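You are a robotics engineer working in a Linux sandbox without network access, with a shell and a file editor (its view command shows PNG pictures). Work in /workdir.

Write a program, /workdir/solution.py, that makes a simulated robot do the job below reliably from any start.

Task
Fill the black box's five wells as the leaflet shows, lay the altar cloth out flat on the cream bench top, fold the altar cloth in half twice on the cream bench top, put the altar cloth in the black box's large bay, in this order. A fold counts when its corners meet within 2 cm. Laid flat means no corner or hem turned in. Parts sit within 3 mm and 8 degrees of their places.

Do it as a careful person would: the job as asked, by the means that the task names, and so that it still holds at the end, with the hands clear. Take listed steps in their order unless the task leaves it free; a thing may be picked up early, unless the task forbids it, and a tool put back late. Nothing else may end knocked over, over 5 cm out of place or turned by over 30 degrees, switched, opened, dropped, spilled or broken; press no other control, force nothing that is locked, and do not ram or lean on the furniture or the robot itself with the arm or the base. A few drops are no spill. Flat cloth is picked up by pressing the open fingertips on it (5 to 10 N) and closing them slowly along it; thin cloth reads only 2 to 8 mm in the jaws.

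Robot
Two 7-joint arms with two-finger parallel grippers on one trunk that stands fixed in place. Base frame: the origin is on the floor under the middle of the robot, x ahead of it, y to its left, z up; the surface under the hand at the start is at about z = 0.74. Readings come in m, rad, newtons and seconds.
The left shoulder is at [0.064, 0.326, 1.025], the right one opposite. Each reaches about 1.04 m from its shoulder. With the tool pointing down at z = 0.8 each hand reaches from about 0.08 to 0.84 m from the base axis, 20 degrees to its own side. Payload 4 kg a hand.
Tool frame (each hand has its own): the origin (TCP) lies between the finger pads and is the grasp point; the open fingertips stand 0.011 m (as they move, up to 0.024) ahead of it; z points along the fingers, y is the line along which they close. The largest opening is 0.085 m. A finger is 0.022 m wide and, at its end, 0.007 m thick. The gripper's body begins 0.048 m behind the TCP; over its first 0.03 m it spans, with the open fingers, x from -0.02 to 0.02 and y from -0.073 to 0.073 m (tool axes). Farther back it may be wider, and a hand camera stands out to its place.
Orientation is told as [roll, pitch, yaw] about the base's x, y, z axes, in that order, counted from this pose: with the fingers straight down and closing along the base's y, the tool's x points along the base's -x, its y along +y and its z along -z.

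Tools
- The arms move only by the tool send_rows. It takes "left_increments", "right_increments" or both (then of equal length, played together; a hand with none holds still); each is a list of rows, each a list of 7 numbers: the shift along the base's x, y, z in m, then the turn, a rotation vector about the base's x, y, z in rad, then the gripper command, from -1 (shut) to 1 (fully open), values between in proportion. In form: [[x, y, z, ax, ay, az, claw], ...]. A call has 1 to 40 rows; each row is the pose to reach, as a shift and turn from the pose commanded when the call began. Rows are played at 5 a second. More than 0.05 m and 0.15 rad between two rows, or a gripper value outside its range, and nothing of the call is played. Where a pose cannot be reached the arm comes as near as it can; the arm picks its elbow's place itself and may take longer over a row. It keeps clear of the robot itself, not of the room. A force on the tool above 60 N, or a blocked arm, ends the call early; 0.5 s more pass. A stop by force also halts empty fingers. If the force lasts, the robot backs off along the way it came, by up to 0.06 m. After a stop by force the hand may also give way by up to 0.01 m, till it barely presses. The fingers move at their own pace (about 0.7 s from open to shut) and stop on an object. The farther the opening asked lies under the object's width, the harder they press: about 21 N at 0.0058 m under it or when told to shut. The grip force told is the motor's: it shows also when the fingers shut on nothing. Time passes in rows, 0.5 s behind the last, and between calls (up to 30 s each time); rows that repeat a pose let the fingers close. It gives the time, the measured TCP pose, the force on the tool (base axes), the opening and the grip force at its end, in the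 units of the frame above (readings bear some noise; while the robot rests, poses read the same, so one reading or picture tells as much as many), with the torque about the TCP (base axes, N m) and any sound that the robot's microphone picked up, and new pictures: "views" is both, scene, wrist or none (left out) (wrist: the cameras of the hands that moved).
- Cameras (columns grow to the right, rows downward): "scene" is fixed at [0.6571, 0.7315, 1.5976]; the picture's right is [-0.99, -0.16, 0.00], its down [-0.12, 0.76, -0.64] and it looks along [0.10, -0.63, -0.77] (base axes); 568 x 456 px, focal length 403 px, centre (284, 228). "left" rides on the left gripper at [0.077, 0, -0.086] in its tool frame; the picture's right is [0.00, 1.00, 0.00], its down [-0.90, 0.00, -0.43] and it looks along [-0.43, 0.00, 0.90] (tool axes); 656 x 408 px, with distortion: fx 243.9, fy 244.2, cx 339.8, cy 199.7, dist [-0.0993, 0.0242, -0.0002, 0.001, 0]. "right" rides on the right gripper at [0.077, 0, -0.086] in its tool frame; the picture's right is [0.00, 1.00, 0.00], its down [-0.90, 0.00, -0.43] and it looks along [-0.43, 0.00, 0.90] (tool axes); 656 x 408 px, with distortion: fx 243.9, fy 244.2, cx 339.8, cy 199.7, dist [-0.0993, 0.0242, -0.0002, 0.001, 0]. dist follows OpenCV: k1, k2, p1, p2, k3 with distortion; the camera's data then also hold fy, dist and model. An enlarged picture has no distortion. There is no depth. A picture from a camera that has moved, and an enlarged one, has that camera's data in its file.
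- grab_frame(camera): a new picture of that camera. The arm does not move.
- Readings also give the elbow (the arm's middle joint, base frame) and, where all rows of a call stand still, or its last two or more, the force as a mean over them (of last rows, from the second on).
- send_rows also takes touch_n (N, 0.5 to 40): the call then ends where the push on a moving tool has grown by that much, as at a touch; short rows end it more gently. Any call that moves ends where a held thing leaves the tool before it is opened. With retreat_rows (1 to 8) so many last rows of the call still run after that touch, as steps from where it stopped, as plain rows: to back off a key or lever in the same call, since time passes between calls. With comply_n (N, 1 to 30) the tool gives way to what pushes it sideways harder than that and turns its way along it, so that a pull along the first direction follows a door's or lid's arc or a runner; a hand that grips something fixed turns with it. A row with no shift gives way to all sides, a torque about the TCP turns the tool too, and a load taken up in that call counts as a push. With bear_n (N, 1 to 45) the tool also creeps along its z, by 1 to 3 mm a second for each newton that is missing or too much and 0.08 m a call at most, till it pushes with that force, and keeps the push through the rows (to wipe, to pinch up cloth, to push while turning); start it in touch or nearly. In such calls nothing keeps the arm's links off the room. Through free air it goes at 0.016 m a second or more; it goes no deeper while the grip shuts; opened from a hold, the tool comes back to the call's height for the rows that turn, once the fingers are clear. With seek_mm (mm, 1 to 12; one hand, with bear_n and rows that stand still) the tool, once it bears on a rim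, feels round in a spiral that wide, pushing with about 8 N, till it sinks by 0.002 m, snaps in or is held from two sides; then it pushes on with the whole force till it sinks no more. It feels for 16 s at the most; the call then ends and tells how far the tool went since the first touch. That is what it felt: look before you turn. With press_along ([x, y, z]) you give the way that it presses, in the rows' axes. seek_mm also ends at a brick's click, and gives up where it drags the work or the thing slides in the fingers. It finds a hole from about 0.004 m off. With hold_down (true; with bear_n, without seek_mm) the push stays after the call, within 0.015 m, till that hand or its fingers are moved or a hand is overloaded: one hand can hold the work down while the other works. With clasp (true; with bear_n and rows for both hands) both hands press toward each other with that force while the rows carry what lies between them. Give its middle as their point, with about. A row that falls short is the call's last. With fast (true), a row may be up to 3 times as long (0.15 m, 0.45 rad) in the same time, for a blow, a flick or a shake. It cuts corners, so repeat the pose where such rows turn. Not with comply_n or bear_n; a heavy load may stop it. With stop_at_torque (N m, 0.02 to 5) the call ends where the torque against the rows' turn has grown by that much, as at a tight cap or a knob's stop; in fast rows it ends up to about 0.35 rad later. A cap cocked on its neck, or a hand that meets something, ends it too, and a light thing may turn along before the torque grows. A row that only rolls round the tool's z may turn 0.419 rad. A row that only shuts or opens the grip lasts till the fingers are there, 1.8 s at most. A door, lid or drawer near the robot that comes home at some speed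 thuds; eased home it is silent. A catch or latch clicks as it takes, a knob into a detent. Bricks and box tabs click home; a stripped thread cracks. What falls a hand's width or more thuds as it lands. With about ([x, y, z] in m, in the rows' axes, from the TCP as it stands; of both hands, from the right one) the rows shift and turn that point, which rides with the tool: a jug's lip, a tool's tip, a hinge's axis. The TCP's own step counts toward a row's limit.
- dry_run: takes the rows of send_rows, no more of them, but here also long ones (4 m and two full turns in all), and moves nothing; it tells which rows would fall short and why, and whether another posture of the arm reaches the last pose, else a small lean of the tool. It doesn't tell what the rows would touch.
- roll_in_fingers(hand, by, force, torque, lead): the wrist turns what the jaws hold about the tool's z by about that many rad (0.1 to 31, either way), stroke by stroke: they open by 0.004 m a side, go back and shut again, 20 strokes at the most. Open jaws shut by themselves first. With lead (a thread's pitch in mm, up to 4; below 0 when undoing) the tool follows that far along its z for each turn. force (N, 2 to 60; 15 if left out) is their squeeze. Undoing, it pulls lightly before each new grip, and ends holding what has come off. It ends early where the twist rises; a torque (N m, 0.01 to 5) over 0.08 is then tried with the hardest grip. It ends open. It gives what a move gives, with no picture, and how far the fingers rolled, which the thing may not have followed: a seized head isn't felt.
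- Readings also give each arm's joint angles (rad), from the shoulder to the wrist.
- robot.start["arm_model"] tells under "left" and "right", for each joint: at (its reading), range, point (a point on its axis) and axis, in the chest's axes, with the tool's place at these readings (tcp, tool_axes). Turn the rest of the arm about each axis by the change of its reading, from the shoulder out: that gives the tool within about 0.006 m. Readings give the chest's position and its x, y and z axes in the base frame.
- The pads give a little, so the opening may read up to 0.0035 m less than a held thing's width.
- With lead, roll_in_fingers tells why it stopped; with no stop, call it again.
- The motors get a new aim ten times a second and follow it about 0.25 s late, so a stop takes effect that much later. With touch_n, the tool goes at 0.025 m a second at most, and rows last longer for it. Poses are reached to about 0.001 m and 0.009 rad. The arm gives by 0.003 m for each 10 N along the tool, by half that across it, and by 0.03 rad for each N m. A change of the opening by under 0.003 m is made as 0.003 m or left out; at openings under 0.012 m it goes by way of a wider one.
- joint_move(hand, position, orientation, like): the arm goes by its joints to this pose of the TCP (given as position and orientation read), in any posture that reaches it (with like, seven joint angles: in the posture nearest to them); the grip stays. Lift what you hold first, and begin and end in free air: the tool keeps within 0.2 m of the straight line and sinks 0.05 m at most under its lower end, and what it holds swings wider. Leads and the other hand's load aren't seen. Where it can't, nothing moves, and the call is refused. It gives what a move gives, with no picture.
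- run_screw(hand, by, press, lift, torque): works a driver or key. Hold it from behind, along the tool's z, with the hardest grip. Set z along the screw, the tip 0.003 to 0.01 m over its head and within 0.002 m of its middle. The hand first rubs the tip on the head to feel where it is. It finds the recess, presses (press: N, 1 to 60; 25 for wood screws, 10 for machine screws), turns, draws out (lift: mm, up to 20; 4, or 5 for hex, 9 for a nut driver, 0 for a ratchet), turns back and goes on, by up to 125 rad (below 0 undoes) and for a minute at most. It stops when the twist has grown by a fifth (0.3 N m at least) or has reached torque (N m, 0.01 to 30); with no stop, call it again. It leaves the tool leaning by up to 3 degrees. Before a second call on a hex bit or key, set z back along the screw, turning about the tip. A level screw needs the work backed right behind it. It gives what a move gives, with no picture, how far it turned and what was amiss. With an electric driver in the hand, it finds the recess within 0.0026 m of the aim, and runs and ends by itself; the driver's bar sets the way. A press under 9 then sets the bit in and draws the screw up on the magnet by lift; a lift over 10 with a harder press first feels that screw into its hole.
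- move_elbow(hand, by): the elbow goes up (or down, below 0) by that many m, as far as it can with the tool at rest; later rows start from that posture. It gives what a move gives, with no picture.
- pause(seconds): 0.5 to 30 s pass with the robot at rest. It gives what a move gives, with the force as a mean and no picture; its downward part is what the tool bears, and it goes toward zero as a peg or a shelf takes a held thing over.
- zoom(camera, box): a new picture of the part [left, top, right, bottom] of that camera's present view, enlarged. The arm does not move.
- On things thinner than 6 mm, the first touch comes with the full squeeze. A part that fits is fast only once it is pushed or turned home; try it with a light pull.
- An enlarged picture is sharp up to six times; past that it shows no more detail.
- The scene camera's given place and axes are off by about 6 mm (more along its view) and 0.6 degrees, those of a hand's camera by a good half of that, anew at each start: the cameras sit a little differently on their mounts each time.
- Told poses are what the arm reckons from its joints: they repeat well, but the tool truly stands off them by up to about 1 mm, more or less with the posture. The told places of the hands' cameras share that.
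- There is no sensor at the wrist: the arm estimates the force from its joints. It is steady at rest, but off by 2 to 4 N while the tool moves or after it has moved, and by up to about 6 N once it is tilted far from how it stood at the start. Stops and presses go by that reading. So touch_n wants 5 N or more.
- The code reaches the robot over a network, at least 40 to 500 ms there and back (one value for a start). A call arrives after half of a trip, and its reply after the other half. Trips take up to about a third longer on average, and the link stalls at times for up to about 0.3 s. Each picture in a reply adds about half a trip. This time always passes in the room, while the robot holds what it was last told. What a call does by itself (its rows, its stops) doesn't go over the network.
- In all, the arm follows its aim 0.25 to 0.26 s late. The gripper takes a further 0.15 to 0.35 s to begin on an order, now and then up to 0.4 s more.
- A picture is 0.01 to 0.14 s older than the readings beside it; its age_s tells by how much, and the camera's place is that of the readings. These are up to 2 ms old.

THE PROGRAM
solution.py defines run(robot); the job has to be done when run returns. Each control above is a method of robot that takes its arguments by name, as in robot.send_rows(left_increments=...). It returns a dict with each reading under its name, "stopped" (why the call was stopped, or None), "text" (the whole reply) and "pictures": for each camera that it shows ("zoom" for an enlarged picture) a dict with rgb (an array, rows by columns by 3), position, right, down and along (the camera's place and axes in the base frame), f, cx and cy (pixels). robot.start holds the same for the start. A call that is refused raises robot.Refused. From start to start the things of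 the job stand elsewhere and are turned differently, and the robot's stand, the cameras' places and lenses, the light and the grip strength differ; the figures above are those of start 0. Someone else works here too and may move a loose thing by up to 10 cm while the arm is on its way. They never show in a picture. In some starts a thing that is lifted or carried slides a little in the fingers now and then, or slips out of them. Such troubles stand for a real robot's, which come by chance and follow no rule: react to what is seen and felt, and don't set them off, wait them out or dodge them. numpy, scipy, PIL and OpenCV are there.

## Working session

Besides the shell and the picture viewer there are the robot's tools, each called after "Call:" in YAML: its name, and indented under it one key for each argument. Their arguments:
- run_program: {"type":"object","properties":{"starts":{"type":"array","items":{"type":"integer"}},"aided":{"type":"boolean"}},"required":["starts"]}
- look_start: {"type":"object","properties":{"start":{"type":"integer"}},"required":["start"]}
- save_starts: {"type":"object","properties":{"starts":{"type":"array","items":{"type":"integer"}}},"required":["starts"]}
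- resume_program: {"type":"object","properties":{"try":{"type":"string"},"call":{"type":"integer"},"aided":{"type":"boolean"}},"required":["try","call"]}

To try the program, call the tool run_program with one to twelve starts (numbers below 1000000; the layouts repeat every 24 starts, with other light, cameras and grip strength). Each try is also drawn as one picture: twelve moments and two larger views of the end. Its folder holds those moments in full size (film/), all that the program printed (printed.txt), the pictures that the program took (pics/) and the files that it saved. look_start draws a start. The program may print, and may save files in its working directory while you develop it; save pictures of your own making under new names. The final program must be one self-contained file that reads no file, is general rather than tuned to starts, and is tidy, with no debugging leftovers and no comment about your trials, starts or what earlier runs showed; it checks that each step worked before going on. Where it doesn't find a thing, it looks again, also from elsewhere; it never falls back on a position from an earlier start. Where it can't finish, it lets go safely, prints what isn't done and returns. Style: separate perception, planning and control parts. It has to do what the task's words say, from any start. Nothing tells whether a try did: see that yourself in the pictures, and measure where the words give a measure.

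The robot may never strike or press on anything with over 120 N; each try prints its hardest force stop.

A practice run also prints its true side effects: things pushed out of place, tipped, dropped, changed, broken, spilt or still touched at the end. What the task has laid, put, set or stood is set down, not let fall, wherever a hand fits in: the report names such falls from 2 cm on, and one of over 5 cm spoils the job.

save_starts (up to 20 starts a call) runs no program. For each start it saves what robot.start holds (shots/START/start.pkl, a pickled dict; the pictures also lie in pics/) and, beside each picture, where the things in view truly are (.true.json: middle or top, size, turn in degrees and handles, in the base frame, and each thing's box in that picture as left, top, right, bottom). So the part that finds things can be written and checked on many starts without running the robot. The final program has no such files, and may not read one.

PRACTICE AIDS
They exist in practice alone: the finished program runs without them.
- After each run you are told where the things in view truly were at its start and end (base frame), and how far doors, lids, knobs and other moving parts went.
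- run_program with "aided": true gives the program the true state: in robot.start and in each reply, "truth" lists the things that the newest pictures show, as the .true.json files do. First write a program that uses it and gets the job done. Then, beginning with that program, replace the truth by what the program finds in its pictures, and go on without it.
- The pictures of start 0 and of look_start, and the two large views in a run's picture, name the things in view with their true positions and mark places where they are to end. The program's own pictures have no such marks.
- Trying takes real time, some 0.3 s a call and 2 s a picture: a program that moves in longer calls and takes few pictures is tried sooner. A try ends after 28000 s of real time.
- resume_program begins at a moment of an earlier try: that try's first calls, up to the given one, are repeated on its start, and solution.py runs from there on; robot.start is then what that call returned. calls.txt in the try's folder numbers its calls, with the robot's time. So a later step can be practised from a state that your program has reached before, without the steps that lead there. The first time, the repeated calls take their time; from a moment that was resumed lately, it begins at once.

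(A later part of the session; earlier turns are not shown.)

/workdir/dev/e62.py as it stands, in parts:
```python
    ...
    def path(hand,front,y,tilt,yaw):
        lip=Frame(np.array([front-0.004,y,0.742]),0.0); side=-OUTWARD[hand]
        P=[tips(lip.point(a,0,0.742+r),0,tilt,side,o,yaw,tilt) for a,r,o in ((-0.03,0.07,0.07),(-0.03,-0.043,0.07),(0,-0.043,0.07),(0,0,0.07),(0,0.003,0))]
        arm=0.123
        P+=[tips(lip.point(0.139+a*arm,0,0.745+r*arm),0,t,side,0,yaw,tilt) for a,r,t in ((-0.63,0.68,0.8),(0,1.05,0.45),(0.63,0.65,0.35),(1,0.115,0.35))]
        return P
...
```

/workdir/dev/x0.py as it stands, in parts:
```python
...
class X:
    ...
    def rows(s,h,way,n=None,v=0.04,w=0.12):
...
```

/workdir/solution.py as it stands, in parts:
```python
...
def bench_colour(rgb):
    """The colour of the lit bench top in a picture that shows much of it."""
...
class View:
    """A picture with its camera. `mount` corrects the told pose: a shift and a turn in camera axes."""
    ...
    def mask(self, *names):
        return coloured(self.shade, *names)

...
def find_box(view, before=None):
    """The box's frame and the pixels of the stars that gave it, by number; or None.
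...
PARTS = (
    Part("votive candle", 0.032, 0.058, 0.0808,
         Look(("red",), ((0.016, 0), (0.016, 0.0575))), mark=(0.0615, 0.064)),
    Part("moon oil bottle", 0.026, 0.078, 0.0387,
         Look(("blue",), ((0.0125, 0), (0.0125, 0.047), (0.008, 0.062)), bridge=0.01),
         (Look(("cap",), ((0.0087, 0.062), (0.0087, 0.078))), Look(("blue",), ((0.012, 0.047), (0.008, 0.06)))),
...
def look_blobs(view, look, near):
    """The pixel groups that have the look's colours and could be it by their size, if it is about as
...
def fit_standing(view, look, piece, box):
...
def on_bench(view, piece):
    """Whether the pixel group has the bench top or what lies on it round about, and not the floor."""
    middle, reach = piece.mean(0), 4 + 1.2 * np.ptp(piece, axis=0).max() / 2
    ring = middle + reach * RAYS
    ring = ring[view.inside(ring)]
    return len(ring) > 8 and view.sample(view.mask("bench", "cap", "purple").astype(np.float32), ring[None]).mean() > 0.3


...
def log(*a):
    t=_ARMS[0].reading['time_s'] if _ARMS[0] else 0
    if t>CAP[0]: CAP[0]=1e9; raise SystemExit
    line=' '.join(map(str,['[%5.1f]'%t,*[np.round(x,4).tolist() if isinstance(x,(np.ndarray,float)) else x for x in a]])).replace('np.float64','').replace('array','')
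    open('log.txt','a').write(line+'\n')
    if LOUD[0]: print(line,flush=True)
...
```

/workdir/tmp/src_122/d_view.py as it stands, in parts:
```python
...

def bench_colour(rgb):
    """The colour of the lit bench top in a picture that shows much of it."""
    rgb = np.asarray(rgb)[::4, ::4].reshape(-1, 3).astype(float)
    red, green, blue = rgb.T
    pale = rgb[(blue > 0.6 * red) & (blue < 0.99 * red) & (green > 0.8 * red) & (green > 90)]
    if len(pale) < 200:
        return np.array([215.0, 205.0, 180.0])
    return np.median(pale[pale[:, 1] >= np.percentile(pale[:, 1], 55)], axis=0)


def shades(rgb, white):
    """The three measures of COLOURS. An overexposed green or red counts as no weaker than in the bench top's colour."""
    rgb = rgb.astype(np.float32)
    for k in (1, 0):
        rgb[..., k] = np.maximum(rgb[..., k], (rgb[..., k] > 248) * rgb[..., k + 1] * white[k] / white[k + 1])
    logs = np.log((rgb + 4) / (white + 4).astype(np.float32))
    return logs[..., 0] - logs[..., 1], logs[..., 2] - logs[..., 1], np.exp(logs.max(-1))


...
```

View /workdir/tmp/a.png

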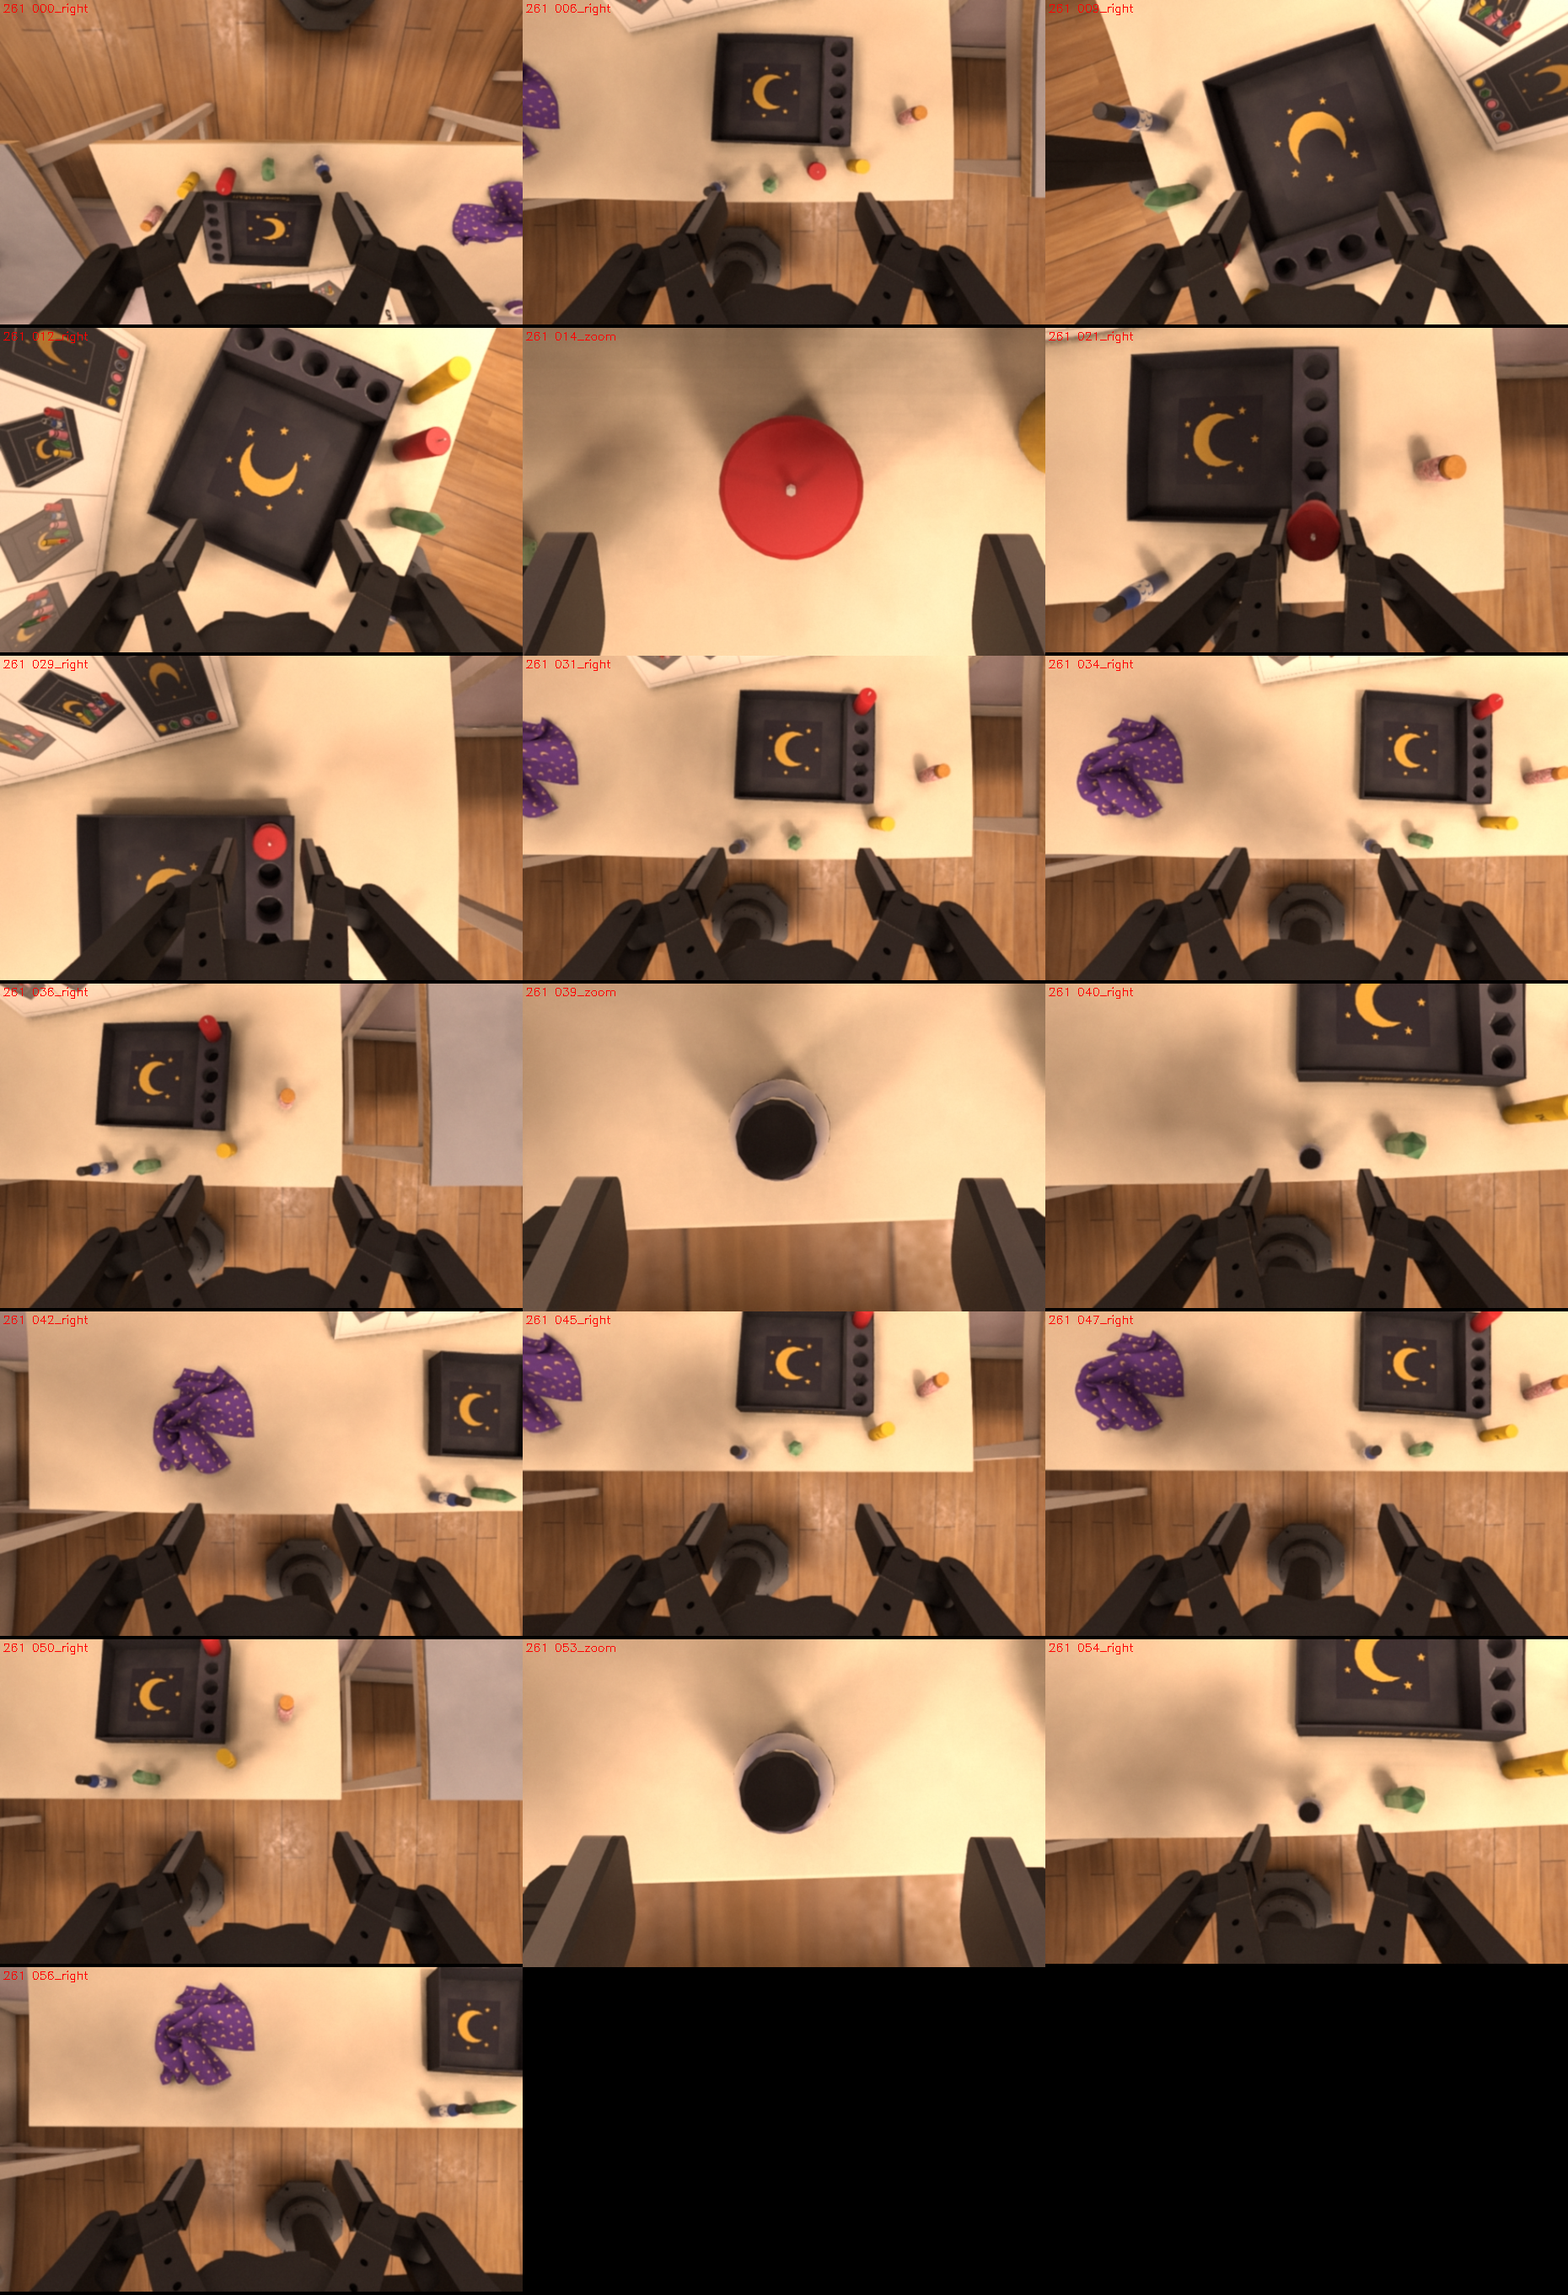

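```bash
cd /workdir; ls dev; cat dev/b.sh; cat > tmp/t261.py <<'E'
import sys,json,numpy as np,cv2
sys.path.insert(0,'/workdir')
import importlib.util
sp=importlib.util.spec_from_file_location('s','/workdir/solution.py'); s=importlib.util.module_from_spec(sp); sp.loader.exec_module(s)
def load(p):
    d=json.load(open(p+'.json')); d['rgb']=cv2.imread(p+'.png')[...,::-1].copy(); return d
R='/workdir/runs/123_start261/pics/'
mount=np.array([0.0019, -0.002, -0.0051, -0.0033, -0.0028, -0.0047])
box=s.find_box(s.View(load(R+'012_right'),mount,s.bench_colour(load(R+'006_right')['rgb'])))[0]
print(box)
part=s.PARTS[1]
out=[]
for w,z in (('036_right','039_zoom'),('050_right','053_zoom')):
    white=s.bench_colour(load(R+w)['rgb']); print(white)
    v=s.View(load(R+z),mount,white)
    for look in part.tops:
        for piece in s.look_blobs(v,look,np.array([0.573,-0.16,0.74+look.middle])):
            p=s.fit_standing(v,look,piece,box); print(look.colours,len(piece),s.on_bench(v,piece),p.foot,p.misfit)
    im=v.rgb.copy(); im[v.mask('cap')]=(0,255,0); im[v.mask('blue')]=(0,0,255); im[v.mask('bench')]=(255,255,255); out.append(im)
    print([ [round(float(x[r,c]),3) for x in v.shade] for r,c in ((190,315),(190,330),(130,325),(50,100),(250,500))], v.rgb[190,315])
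cv2.imwrite('/workdir/tmp/a.png',np.hstack(out)[...,::-1])
E
python3 tmp/t261.py
```

```text
L.py
an.py
b.sh
cap.py
capd.py
e1.py
e10.py
e11.py
e12.py
e13.py
e14.py
e15.py
e16.py
e17.py
e18.py
e19.py
e2.py
e20.py
e21.py
e22.py
e23.py
e24.py
e25.py
e26.py
e3.py
e30.py
e31.py
e32.py
e4.py
e40.py
e41.py
e42.py
e43.py
e44.py
e45.py
e46.py
e47.py
e48.py
e49.py
e5.py
e50.py
e51.py
e52.py
e53.py
e54.py
e55.py
e56.py
e57.py
e58.py
e59.py
e6.py
e60.py
e61.py
e62.py
e63.py
e64.py
e65.py
e66.py
e67.py
e68.py
e69.py
e7.py
e8.py
e9.py
f1.py
f2.py
f3.py
f4.py
f5.py
f6.py
f7.py
full.py
grid.py
judge.py
k.py
k.sh
last.sh
m1.py
m10.py
m11.py
m12.py
m13.py
m14.py
m15.py
m16.py
m17.py
m18.py
m19.py
m2.py
m20.py
m21.py
m22.py
m23.py
m24.py
m25.py
m26.py
m27.py
m28.py
m29.py
m3.py
m30.py
m31.py
m32.py
m33.py
m34.py
m35.py
m36.py
m37.py
m38.py
m39.py
m4.py
m40.py
m41.py
m42.py
m43.py
m44.py
m5.py
m6.py
m7.py
m8.py
m9.py
mont.py
o.sh
p.sh
s.sh
sheet.py
stages.py
strip.sh
t.py
unused.py
x0.py
x1.py
x2.py
z.py
#!/bin/bash
cd /workdir; cat src/a_head.py src/d_view.py src/e_kit.py $(ls src/e2_*.py 2>/dev/null) src/b_reach.py src/f_plan_kit.py $(ls src/f2_*.py 2>/dev/null) src/c_control.py src/g_eyes.py src/h_wells.py src/i_cloth.py src/j_run.py src/z_dev.py dev/$1.py > solution.py; python3 -c "import ast;ast.parse(open('solution.py').read())"
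Frame(origin=array([ 0.76595569, -0.25509314,  0.745     ]), yaw=np.float64(-1.6092340422335898))
[255. 214. 167.]
('cap',) 7056 True [ 0.54778074 -0.20977765  0.74      ] 0.0038052093968784476
('cap',) 3981 True [ 0.57417455 -0.15764034  0.74      ] 0.0006992800241530943
[[0.138, 0.096, 0.145], [0.122, 0.089, 0.143], [0.049, 0.11, 0.608], [0.063, -0.006, 0.835], [0.0, 0.003, 1.055]] [34 24 21]
[255. 218. 168.]
('cap',) 7375 True [ 0.54676576 -0.21014213  0.74      ] 0.003463341226640623
('cap',) 3114 True [ 0.57419743 -0.15772794  0.74      ] 0.0009597031419141565
[[0.143, 0.097, 0.153], [0.143, 0.114, 0.16], [0.057, 0.124, 0.669], [0.085, 0.003, 0.893], [0.0, 0.014, 1.129]] [35 25 21]
```

View /workdir/tmp/a.png

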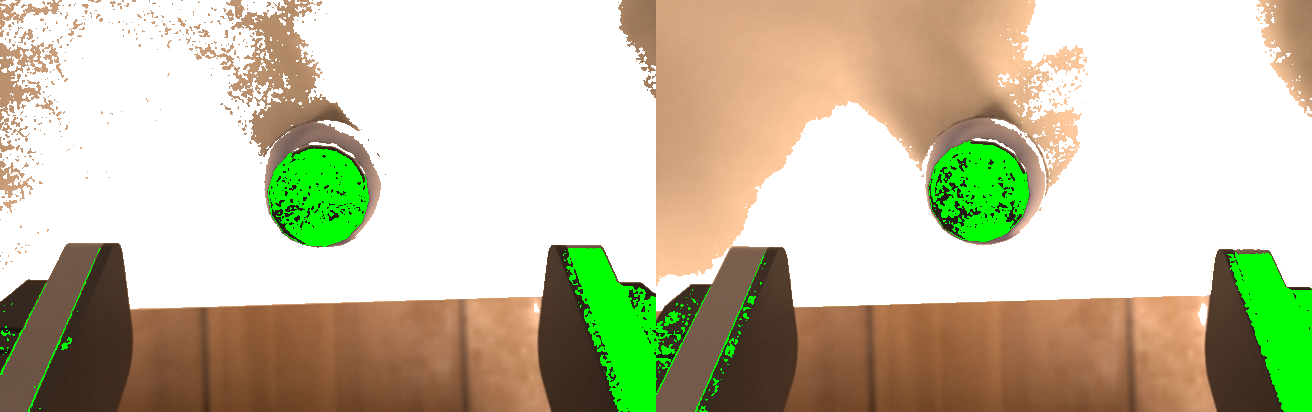

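```bash
cd /workdir; cat > tmp/t262.py <<'E'
import sys,json,glob,numpy as np,cv2
import importlib.util
sp=importlib.util.spec_from_file_location('s','/workdir/solution.py'); s=importlib.util.module_from_spec(sp); sp.loader.exec_module(s)
def new(rgb):
    rgb = np.asarray(rgb)[::4, ::4].reshape(-1, 3).astype(float)
    red, green, blue = rgb.T
    pale = rgb[(blue > 0.6 * red) & (blue < 0.99 * red) & (green > 0.8 * red) & (green > 90)]
    colour=np.median(pale[pale[:, 1] >= np.percentile(pale[:, 1], 55)], axis=0)
    alike = pale[(pale[:,0] < 250) & (np.abs(pale[:,2]/pale[:,1] - colour[2]/colour[1]) < 0.03)]
    return colour, len(pale), len(alike), colour[1]*np.median(alike[:,0]/alike[:,1])
seen=set()
for d in sorted(glob.glob('/workdir/runs/1[012][0-9]_start*')):
    st=d.split('start')[-1]
    if st in seen: continue
    fs=[f for f in sorted(glob.glob(d+'/pics/00[1-9]_*.png')) if 'zoom' not in f]
    if not fs: continue
    seen.add(st)
    c,n,m,r=new(cv2.imread(fs[0])[...,::-1])
    print(d.split('/')[-1],c,n,m,round(r,1),'<<<' if c[0]>248 else '', round(c[1]/c[0],3), round(c[2]/c[0],3))
E
python3 tmp/t262.py | sort -k2,2 | awk '{print}' | tail -130
```

```text
115_start24 [170. 156. 134.] 7062 6315 171.7  0.918 0.788
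117_start135 [182. 160. 136.] 7396 7057 182.3  0.879 0.747
121_start173 [184. 178. 160.] 8296 6463 184.6  0.967 0.87
100_start0 [186. 173. 147.] 7270 6382 186.7  0.93 0.79
100_start13 [188. 173. 142.] 7166 6626 187.7  0.92 0.755
123_start257 [188. 173. 152.] 7233 6401 188.4  0.92 0.809
100_start19 [189. 175. 141.] 7546 6966 189.9  0.926 0.746
100_start15 [190. 179. 159.] 8151 7165 190.3  0.942 0.837
122_start219 [190. 172. 143.] 7488 6691 190.8  0.905 0.753
107_start4 [192. 185. 163.] 8024 6159 193.1  0.964 0.849
115_start66 [192. 178. 153.] 7662 6716 193.2  0.927 0.797
120_start150 [193. 176. 156.] 7803 7099 192.5  0.912 0.808
107_start3 [195. 190. 167.] 8893 6784 196.4  0.974 0.856
101_start44 [197. 188. 165.] 8218 6910 197.3  0.954 0.838
113_start17 [197. 185. 161.] 8170 6577 197.3  0.939 0.817
123_start259 [198. 182. 157.] 7917 6890 198.0  0.919 0.793
117_start120 [199. 180. 156.] 7386 6326 199.9  0.905 0.784
116_start101 [200. 180. 148.] 7266 6432 200.8  0.9 0.74
123_start256 [200. 186. 161.] 7737 6797 200.3  0.93 0.805
101_start47 [202. 184. 153.] 7529 6504 202.0  0.911 0.757
117_start128 [204. 191. 167.] 7595 6130 204.6  0.936 0.819
120_start145 [204. 188. 167.] 7778 6772 204.0  0.922 0.819
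101_start42 [205. 179. 152.] 7176 6814 205.3  0.873 0.741
121_start168 [206. 202. 187.] 8729 6516 206.6  0.981 0.908
121_start180 [206. 180. 154.] 7274 6621 205.3  0.874 0.748
122_start224 [206. 197. 175.] 8105 6084 207.9  0.956 0.85
100_start8 [207. 193. 168.] 7703 6091 207.0  0.932 0.812
113_start23 [207. 195. 168.] 8068 6307 208.1  0.942 0.812
122_start216 [207. 194. 168.] 7677 6420 208.5  0.937 0.812
116_start100 [209. 200. 179.] 8539 6285 209.0  0.957 0.856
100_start12 [210. 199. 181.] 9046 6933 210.8  0.948 0.862
101_start33 [210. 195. 167.] 8333 6865 209.9  0.929 0.795
117_start126 [210. 203. 178.] 8821 7259 210.9  0.967 0.848
100_start5 [211. 192. 160.] 7353 6643 211.5  0.91 0.758
121_start175 [211. 196. 168.] 8223 6640 211.8  0.929 0.796
123_start253 [211. 201. 176.] 8535 6881 211.2  0.953 0.834
122_start226 [212. 198. 175.] 8500 6785 212.7  0.934 0.825
123_start260 [212. 191. 167.] 7564 6731 212.2  0.901 0.788
123_start262 [212. 191. 156.] 7596 5789 212.9  0.901 0.736
116_start112 [213. 201. 175.] 8343 6885 213.3  0.944 0.822
116_start117 [214.5 205.  171. ] 7936 6589 214.6  0.956 0.797
121_start170 [215. 203. 178.] 8302 6788 215.6  0.944 0.828
121_start171 [215. 200. 171.] 8233 6464 215.1  0.93 0.795
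122_start217 [216. 200. 175.] 8137 6889 216.5  0.926 0.81
115_start64 [217. 207. 190.] 8826 6926 216.9  0.954 0.876
117_start130 [218. 207. 177.] 8132 6629 219.2  0.95 0.812
116_start113 [219. 196. 162.] 7278 6373 220.5  0.895 0.74
120_start162 [219. 199. 172.] 8113 7106 218.7  0.909 0.785
100_start22 [220. 224. 203.] 8756 5602 220.9  1.018 0.923
113_start11 [220. 208. 183.] 8675 6856 220.9  0.945 0.832
116_start109 [220. 199. 163.] 7834 6831 220.1  0.905 0.741
116_start119 [220. 200. 175.] 7685 6497 220.0  0.909 0.795
117_start138 [220. 206. 182.] 9021 7187 220.0  0.936 0.827
122_start227 [220. 206. 178.] 8501 6870 220.5  0.936 0.809
114_start18 [221. 214. 189.] 8619 6776 223.0  0.968 0.855
101_start25 [222. 208. 178.] 8366 6803 222.1  0.937 0.802
101_start41 [222. 209. 184.] 8524 6625 221.8  0.941 0.829
115_start29 [222. 213. 190.] 8786 6738 222.5  0.959 0.856
107_start1 [223. 210. 188.] 8722 6964 223.4  0.942 0.843
123_start258 [223. 205. 179.] 7983 6874 223.2  0.919 0.803
123_start263 [224. 200. 167.] 7000 6566 225.1  0.893 0.746
107_start40 [225. 208. 174.] 7554 6888 227.3  0.924 0.773
115_start26 [225. 213. 185.] 8286 6687 226.5  0.947 0.822
117_start122 [225. 206. 174.] 7919 6995 225.3  0.916 0.773
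120_start155 [225. 213. 185.] 8692 6935 225.3  0.947 0.822
122_start223 [225. 198. 159.] 7808 6445 226.0  0.88 0.707
115_start37 [226. 198. 163.] 7593 6835 226.7  0.876 0.721
115_start38 [227. 213. 189.] 8591 6059 227.3  0.938 0.833
122_start221 [227. 213. 193.] 8868 6247 227.5  0.938 0.85
115_start36 [228. 206. 170.] 8017 6965 228.9  0.904 0.746
107_start6 [230. 207. 174.] 7616 6845 230.0  0.9 0.757
116_start107 [230. 210. 176.] 8059 6433 231.4  0.913 0.765
116_start105 [231. 214. 180.] 8169 6658 232.9  0.926 0.779
115_start45 [232. 214. 185.] 8204 6113 233.0  0.922 0.797
117_start142 [232. 226. 193.] 7944 5650 233.0  0.974 0.832
107_start7 [233. 221. 190.] 8646 6417 234.6  0.948 0.815
117_start134 [233. 222. 199.] 8504 6687 233.8  0.953 0.854
107_start9 [234. 213. 180.] 8134 5977 235.4  0.91 0.769
116_start116 [234. 215. 181.] 8037 6750 236.2  0.919 0.774
123_start252 [234. 234. 210.] 9527 6201 235.1  1.0 0.897
123_start254 [237. 222. 183.] 8025 6558 238.2  0.937 0.772
116_start108 [238. 214. 179.] 7713 5848 240.5  0.899 0.752
117_start123 [238. 212. 186.] 7698 6264 239.2  0.891 0.782
123_start255 [238. 223. 188.] 8526 6293 239.4  0.937 0.79
116_start103 [240. 229. 193.] 8330 6111 240.2  0.954 0.804
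107_start16 [242. 221. 190.] 8201 5971 243.8  0.913 0.785
115_start71 [243. 227. 201.] 8410 5750 243.0  0.934 0.827
121_start172 [246. 214. 175.] 7295 5198 247.0  0.87 0.711
100_start10 [247. 224. 185.] 7864 5207 249.5  0.907 0.749
113_start20 [249. 227. 186.] 7862 5154 249.6 <<< 0.912 0.747
122_start218 [250. 227. 192.] 7995 5099 253.2 <<< 0.908 0.768
100_start2 [252. 236. 208.] 8258 4632 256.6 <<< 0.937 0.825
121_start177 [253. 241. 214.] 9005 4357 256.6 <<< 0.953 0.846
100_start14 [254. 242. 219.] 8139 3902 262.1 <<< 0.953 0.862
115_start28 [254. 231. 193.] 7758 3350 262.3 <<< 0.909 0.76
122_start222 [254. 234. 192.] 8069 4508 267.1 <<< 0.921 0.756
122_start225 [254. 250. 228.] 8082 3218 269.1 <<< 0.984 0.898
100_start21 [255. 242. 207.] 8226 3181 265.7 <<< 0.949 0.812
101_start35 [255. 253. 223.] 8063 1866 276.3 <<< 0.992 0.875
122_start220 [255. 237. 194.] 7652 2548 269.6 <<< 0.929 0.761
123_start261 [255. 213. 166.] 1748 121 265.1 <<< 0.835 0.651
```

```bash
cd /workdir; nproc; python3 - <<'E'
import re
p='src/d_view.py'; t=open(p).read()
a=t.index('def bench_colour'); b=t.index('def shades')
t=t[:a]+'''def bench_colour(rgb):
    """The colour of the lit bench top in a picture that shows much of it.
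    Its hue comes from the pixels that are not overexposed, its strength from the blue of all."""
    def lit(pixels):
        return np.median(pixels[pixels[:, 1] >= np.percentile(pixels[:, 1], 55)], axis=0)

    rgb = np.asarray(rgb)[::4, ::4].reshape(-1, 3).astype(float)
    red, green, blue = rgb.T
    pale = (blue > 0.53 * red) & (blue < 1.05 * red) & (green > 0.73 * red) & (green > 0.6 * np.percentile(green, 90))
    if np.sum(pale & (red < 250)) < 200:
        return np.array([215.0, 205.0, 180.0])
    hue = lit(rgb[pale & (red < 250)])
    return hue * lit(rgb[pale])[2] / hue[2]


'''+t[b:]
open(p,'w').write(t)
E
cp solution.py tmp/old_dev.py; dev/b.sh cap; cat > tmp/t263.py <<'E'
import sys,json,glob,numpy as np,cv2
import importlib.util
def mod(p):
    sp=importlib.util.spec_from_file_location(p[-8:-3],p); s=importlib.util.module_from_spec(sp); sp.loader.exec_module(s); return s
o=mod('/workdir/tmp/old_dev.py'); s=mod('/workdir/solution.py')
seen=set(); rows=[]
for d in sorted(glob.glob('/workdir/runs/1[012][0-9]_start*')):
    st=d.split('start')[-1]
    if st in seen: continue
    fs=[f for f in sorted(glob.glob(d+'/pics/00[0-9]_*.png')) if 'zoom' not in f and 'scene' not in f]
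    if len(fs)<3: continue
    seen.add(st)
    for f in fs[:3]:
        im=cv2.imread(f)[...,::-1]; a,b=o.bench_colour(im),s.bench_colour(im)
        dd=np.log(b/a); 
        rows.append((np.abs(dd-dd[1]).max(),f[14:],a,b.round()))
rows.sort(key=lambda r:-r[0])
for r in rows[:40]: print(round(r[0],3),*r[1:])
print(len(rows), np.percentile([r[0] for r in rows],[50,75,90]))
E
python3 tmp/t263.py; python3 tmp/t261.py; grep -n "rebalance" src/*
```

```text
2
0.16 116_start105/pics/000_left.png [255. 254. 219.] [292. 248. 218.]
0.129 122_start220/pics/000_right.png [254. 239. 198.] [280. 232. 194.]
0.101 100_start13/pics/000_left.png [255. 254. 212.] [280. 252. 212.]
0.08 101_start35/pics/006_right.png [255. 253. 223.] [282. 258. 224.]
0.076 101_start25/pics/000_right.png [223. 210. 182.] [205. 186. 174.]
0.069 100_start14/pics/000_right.png [247. 230. 207.] [227. 207. 200.]
0.057 122_start225/pics/006_right.png [254. 250. 228.] [275. 256. 233.]
0.057 123_start261/pics/006_right.png [255. 213. 166.] [254. 201. 155.]
0.05 122_start220/pics/006_right.png [255. 237. 194.] [270. 239. 194.]
0.049 100_start10/pics/000_right.png [254. 234. 196.] [254. 223. 193.]
0.048 100_start2/pics/000_right.png [254. 241. 213.] [260. 235. 211.]
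0.045 122_start222/pics/006_right.png [254. 234. 192.] [264. 233. 192.]
0.045 107_start3/pics/000_right.png [190. 183. 162.] [177. 163. 147.]
0.044 122_start224/pics/000_left.png [255. 235. 198.] [268. 236. 198.]
0.044 115_start28/pics/000_right.png [254. 231. 194.] [253. 221. 189.]
0.039 101_start35/pics/000_right.png [255. 244. 215.] [263. 242. 214.]
0.038 100_start21/pics/006_right.png [255. 242. 207.] [266. 243. 207.]
0.037 123_start261/pics/000_right.png [254. 207. 161.] [251. 197. 153.]
0.036 122_start219/pics/000_right.png [168. 151. 132.] [160. 139. 126.]
0.036 121_start172/pics/000_right.png [255. 230. 188.] [262. 228. 188.]
0.029 100_start14/pics/006_right.png [254. 242. 219.] [265. 245. 220.]
0.028 115_start28/pics/006_right.png [254. 231. 193.] [262. 232. 192.]
0.027 100_start21/pics/000_right.png [248. 229. 198.] [246. 221. 195.]
0.026 122_start225/pics/000_left.png [253. 232. 202.] [259. 232. 202.]
0.025 116_start113/pics/000_left.png [254. 241. 201.] [259. 240. 201.]
0.025 107_start40/pics/000_right.png [251. 232. 202.] [250. 230. 205.]
0.025 116_start113/pics/000_right.png [209. 185. 156.] [203. 177. 153.]
0.022 121_start171/pics/000_right.png [243. 227. 195.] [236. 220. 193.]
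0.018 116_start103/pics/000_right.png [225. 216. 182.] [219. 207. 178.]
0.017 107_start16/pics/000_left.png [214. 203. 183.] [209. 195. 174.]
0.015 122_start225/pics/000_right.png [238. 223. 203.] [235. 220. 203.]
0.015 113_start23/pics/000_right.png [224. 212. 186.] [219. 205. 183.]
0.015 123_start254/pics/000_right.png [227. 211. 176.] [223. 204. 173.]
0.014 121_start170/pics/000_right.png [190. 179. 157.] [183. 170. 151.]
0.014 123_start262/pics/000_left.png [250. 232. 192.] [256. 234. 193.]
0.013 122_start216/pics/000_right.png [213. 200. 174.] [205. 190. 167.]
0.012 117_start134/pics/000_right.png [234. 222. 200.] [228. 214. 194.]
0.012 100_start2/pics/006_right.png [252. 236. 208.] [258. 239. 208.]
0.012 121_start177/pics/006_right.png [253. 241. 214.] [258. 243. 215.]
0.011 122_start222/pics/000_right.png [248. 220. 182.] [250. 219. 181.]
303 [0.00439561 0.00638653 0.01506987]
Frame(origin=array([ 0.7659555 , -0.25509325,  0.745     ]), yaw=np.float64(-1.6092328155439952))
[253.45833333 199.98611111 154.        ]
('cap',) 8073 True [ 0.54762306 -0.20969997  0.74      ] 0.0037482616226713356
('cap',) 7230 True [ 0.57434916 -0.15686331  0.74      ] 0.00022129922075467495
[[0.077, 0.108, 0.151], [0.062, 0.101, 0.15], [-0.011, 0.122, 0.658], [0.002, 0.007, 0.844], [0.0, 0.015, 1.141]] [34 24 21]
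[252.5034965  199.00699301 153.        ]
('cap',) 7516 True [ 0.57434785 -0.15690313  0.74      ] 0.00021768772426286593
[[0.063, 0.099, 0.16], [0.063, 0.115, 0.17], [-0.023, 0.126, 0.733], [0.006, 0.005, 0.902], [0.001, 0.016, 1.237]] [35 25 21]
src/g_eyes.py:24:    def look(self, hand, rebalance=False):
src/g_eyes.py:25:        """A new picture. With `rebalance` the bench top in it sets the camera's white."""
src/g_eyes.py:27:        if rebalance:
src/h_wells.py:30:                self.overview = self.eyes.look(hand, rebalance=True)
src/i_cloth.py:66:                outline = find_cloth(self.eyes.look(hand, rebalance=True), z)
src/i_cloth.py:288:            view = self.eyes.look(hand, rebalance=True)
src/j_run.py:15:            bench = find_bench([eyes.look(hand, rebalance=True) for hand in HANDS])
```

```bash
cd /workdir; cat src/j_run.py; python3 - <<'E'
import re
p='src/d_view.py'; t=open(p).read()
a=t.index('def bench_colour'); b=t.index('def shades')
t=t[:a]+'''def bench_colour(rgb):
    """The colour of the lit bench top in a picture that shows much of it.
    Its hue is the commonest among the bright pixels that are not overexposed."""
    rgb = cv2.blur(np.asarray(rgb).astype(np.float32), (3, 3))[::4, ::4].reshape(-1, 3) + 1.0
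    hues, exposed = np.log(rgb[:, ::2] / rgb[:, 1:2]), rgb[:, 0] < 250
    counts, *bins = np.histogram2d(*hues.T, [np.arange(-0.1, 0.36, 0.01), np.arange(-0.4, 0, 0.01)],
                                   weights=exposed * rgb[:, 1] ** 3)
    peak = np.unravel_index(cv2.GaussianBlur(counts, (0, 0), 1.5).argmax(), counts.shape)
    alike = exposed & np.all(np.abs(hues - [edges[k] for edges, k in zip(bins, peak)]) < 0.07, axis=1)
    if alike.sum() < 200:
        return np.array([215.0, 205.0, 180.0])
    hue, lit = (np.median(pixels[pixels[:, 1] >= np.percentile(pixels[:, 1], 55)], axis=0) - 1.0
                for pixels in (rgb[alike], rgb[alike | (~exposed & (rgb[:, 2] > 140))]))
    return hue * lit[2] / hue[2]


'''+t[b:]
open(p,'w').write(t)
E
dev/b.sh cap; python3 tmp/t263.py; python3 tmp/t261.py
```

```text
# ======================================================================================
# The job
# ======================================================================================

def look_for_bench(arms, eyes):
    """The bench's frame, from the first pictures or else from looks ahead."""
    bench = find_bench([eyes.view(hand, eyes.lens[hand]) for hand in HANDS])
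    for hand in HANDS:
        arms.rest(hand)
    for lean, facing in ((PLUMB_LEAN, 0.0), (0.8, 0.5), (0.8, -0.5)):
        if not bench:
            arms.move({hand: [Step(rest_pose(hand)[0], tool(facing, lean))] for hand in HANDS})
            bench = find_bench([eyes.look(hand, rebalance=True) for hand in HANDS])
    if not bench:
        raise Failed("the bench was not found")
    return bench


def withdraw(arms):
    """Set down what the hands still hold, open them and bring them clear."""
    for hand in HANDS:
        if arms.asked[hand] < 0.01 and arms.opening(hand) > HELD_OPENING:
            arms.go(hand, Step(at_height(arms.place(hand), TOUCH_Z)), touch_n=7)
            arms.go(hand, Step(opening=min(FULL_OPEN, arms.opening(hand) + 0.02), rows=3))
        arms.travel(hand, *rest_pose(hand), OVER_PARTS, FULL_OPEN)


def run(robot):
    arms = Arms(robot)
    _ARMS[0] = arms  # DEV
    eyes, wells, cloth = Eyes(robot, arms), None, None
    try:
        wells = Wells(arms, eyes, look_for_bench(arms, eyes))
        wells.fill()
        cloth = Cloth(arms, eyes, wells)
        cloth.fold_and_stow()
    except (Failed, robot.Refused) as trouble:
        print("Stopped:", trouble)
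    if cloth:
        cloth.set_down()
    withdraw(arms)
    undone = [f"seat the {part.name}" for part in PARTS if not wells or part not in wells.seated]
    undone += CLOTH_STEPS[cloth.done if cloth else 0:]
    print("Not done: " + "; ".join(undone) if undone else "The job is done.")
    show(arms, "end"); log("cpu", _time.process_time(), "real", _time.time() - _T0)  # DEV
0.154 116_start105/pics/000_left.png [255. 254. 219.] [269. 229. 216.]
0.122 122_start220/pics/000_right.png [254. 239. 198.] [225. 206. 193.]
0.09 100_start13/pics/000_left.png [255. 254. 212.] [296. 269. 214.]
0.077 101_start35/pics/006_right.png [255. 253. 223.] [283. 259. 225.]
0.057 123_start261/pics/006_right.png [255. 213. 166.] [254. 201. 154.]
0.055 122_start225/pics/006_right.png [254. 250. 228.] [275. 256. 233.]
0.054 122_start220/pics/006_right.png [255. 237. 194.] [272. 239. 195.]
0.049 107_start16/pics/000_right.png [226. 207. 188.] [237. 219. 190.]
0.048 122_start222/pics/006_right.png [254. 234. 192.] [266. 234. 193.]
0.046 116_start112/pics/000_right.png [206. 195. 179.] [213. 201. 176.]
0.045 122_start224/pics/000_left.png [255. 235. 198.] [270. 238. 199.]
0.044 122_start219/pics/000_right.png [168. 151. 132.] [171. 155. 129.]
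0.043 121_start172/pics/000_right.png [255. 230. 188.] [263. 227. 185.]
0.04 100_start21/pics/006_right.png [255. 242. 207.] [267. 244. 208.]
0.039 107_start40/pics/000_right.png [251. 232. 202.] [272. 247. 207.]
0.039 101_start35/pics/000_right.png [255. 244. 215.] [269. 247. 216.]
0.038 123_start261/pics/000_right.png [254. 207. 161.] [251. 197. 152.]
0.035 100_start2/pics/000_right.png [254. 241. 213.] [270. 247. 217.]
0.034 123_start256/pics/000_right.png [214.  199.5 181. ] [219. 206. 180.]
0.033 115_start28/pics/000_right.png [254. 231. 194.] [269. 237. 197.]
0.028 115_start28/pics/006_right.png [254. 231. 193.] [264. 234. 193.]
0.028 100_start14/pics/006_right.png [254. 242. 219.] [265. 246. 220.]
0.027 100_start10/pics/000_right.png [254. 234. 196.] [263. 236. 196.]
0.026 116_start113/pics/000_left.png [254. 241. 201.] [262. 243. 202.]
0.025 107_start16/pics/000_left.png [214. 203. 183.] [217. 202. 178.]
0.025 122_start225/pics/000_left.png [253. 232. 202.] [262. 235. 204.]
0.024 116_start113/pics/000_right.png [209. 185. 156.] [208. 184. 152.]
0.019 121_start180/pics/000_right.png [178. 156. 135.] [180. 157. 134.]
0.016 117_start120/pics/000_right.png [215. 194. 171.] [218. 198. 171.]
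0.015 113_start23/pics/000_right.png [224. 212. 186.] [228. 216. 186.]
0.014 115_start36/pics/000_right.png [220. 199. 167.] [221. 199. 165.]
0.014 101_start41/pics/000_left.png [213. 197. 173.] [221. 204. 177.]
0.014 123_start254/pics/000_right.png [227. 211. 176.] [234. 218. 180.]
0.013 101_start33/pics/000_right.png [206. 191. 165.] [207. 193. 164.]
0.013 100_start2/pics/000_left.png [223.5 207.  179. ] [229. 213. 182.]
0.013 100_start21/pics/000_right.png [248. 229. 198.] [259. 236. 201.]
0.013 107_start3/pics/000_right.png [190. 183. 162.] [196. 191. 169.]
0.013 100_start2/pics/006_right.png [252. 236. 208.] [259. 240. 210.]
0.012 123_start262/pics/000_left.png [250. 232. 192.] [257. 236. 194.]
0.011 122_start226/pics/000_left.png [192. 182. 166.] [196. 188. 171.]
303 [0.00409841 0.00686177 0.01404596]
Frame(origin=array([ 0.7659555 , -0.25509325,  0.745     ]), yaw=np.float64(-1.6092327951978795))
[262.09662 207.51341 159.55556]
('cap',) 8312 True [ 0.54771277 -0.2096982   0.74      ] 0.003795052580488203
('cap',) 7273 True [ 0.57432069 -0.15684543  0.74      ] 0.0002084866537562777
[[0.081, 0.11, 0.146], [0.065, 0.103, 0.145], [-0.008, 0.124, 0.635], [0.005, 0.009, 0.815], [0.0, 0.017, 1.103]] [34 24 21]
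[263.3346  208.33511 160.33333]
('cap',) 7531 True [ 0.57434312 -0.15690402  0.74      ] 0.0002177768229588765
('cap',) 3859 True [ 0.54269243 -0.21374304  0.74      ] 0.002433626618727728
[[0.067, 0.098, 0.153], [0.066, 0.115, 0.162], [-0.019, 0.125, 0.7], [0.009, 0.004, 0.865], [0.001, 0.015, 1.182]] [35 25 21]
```

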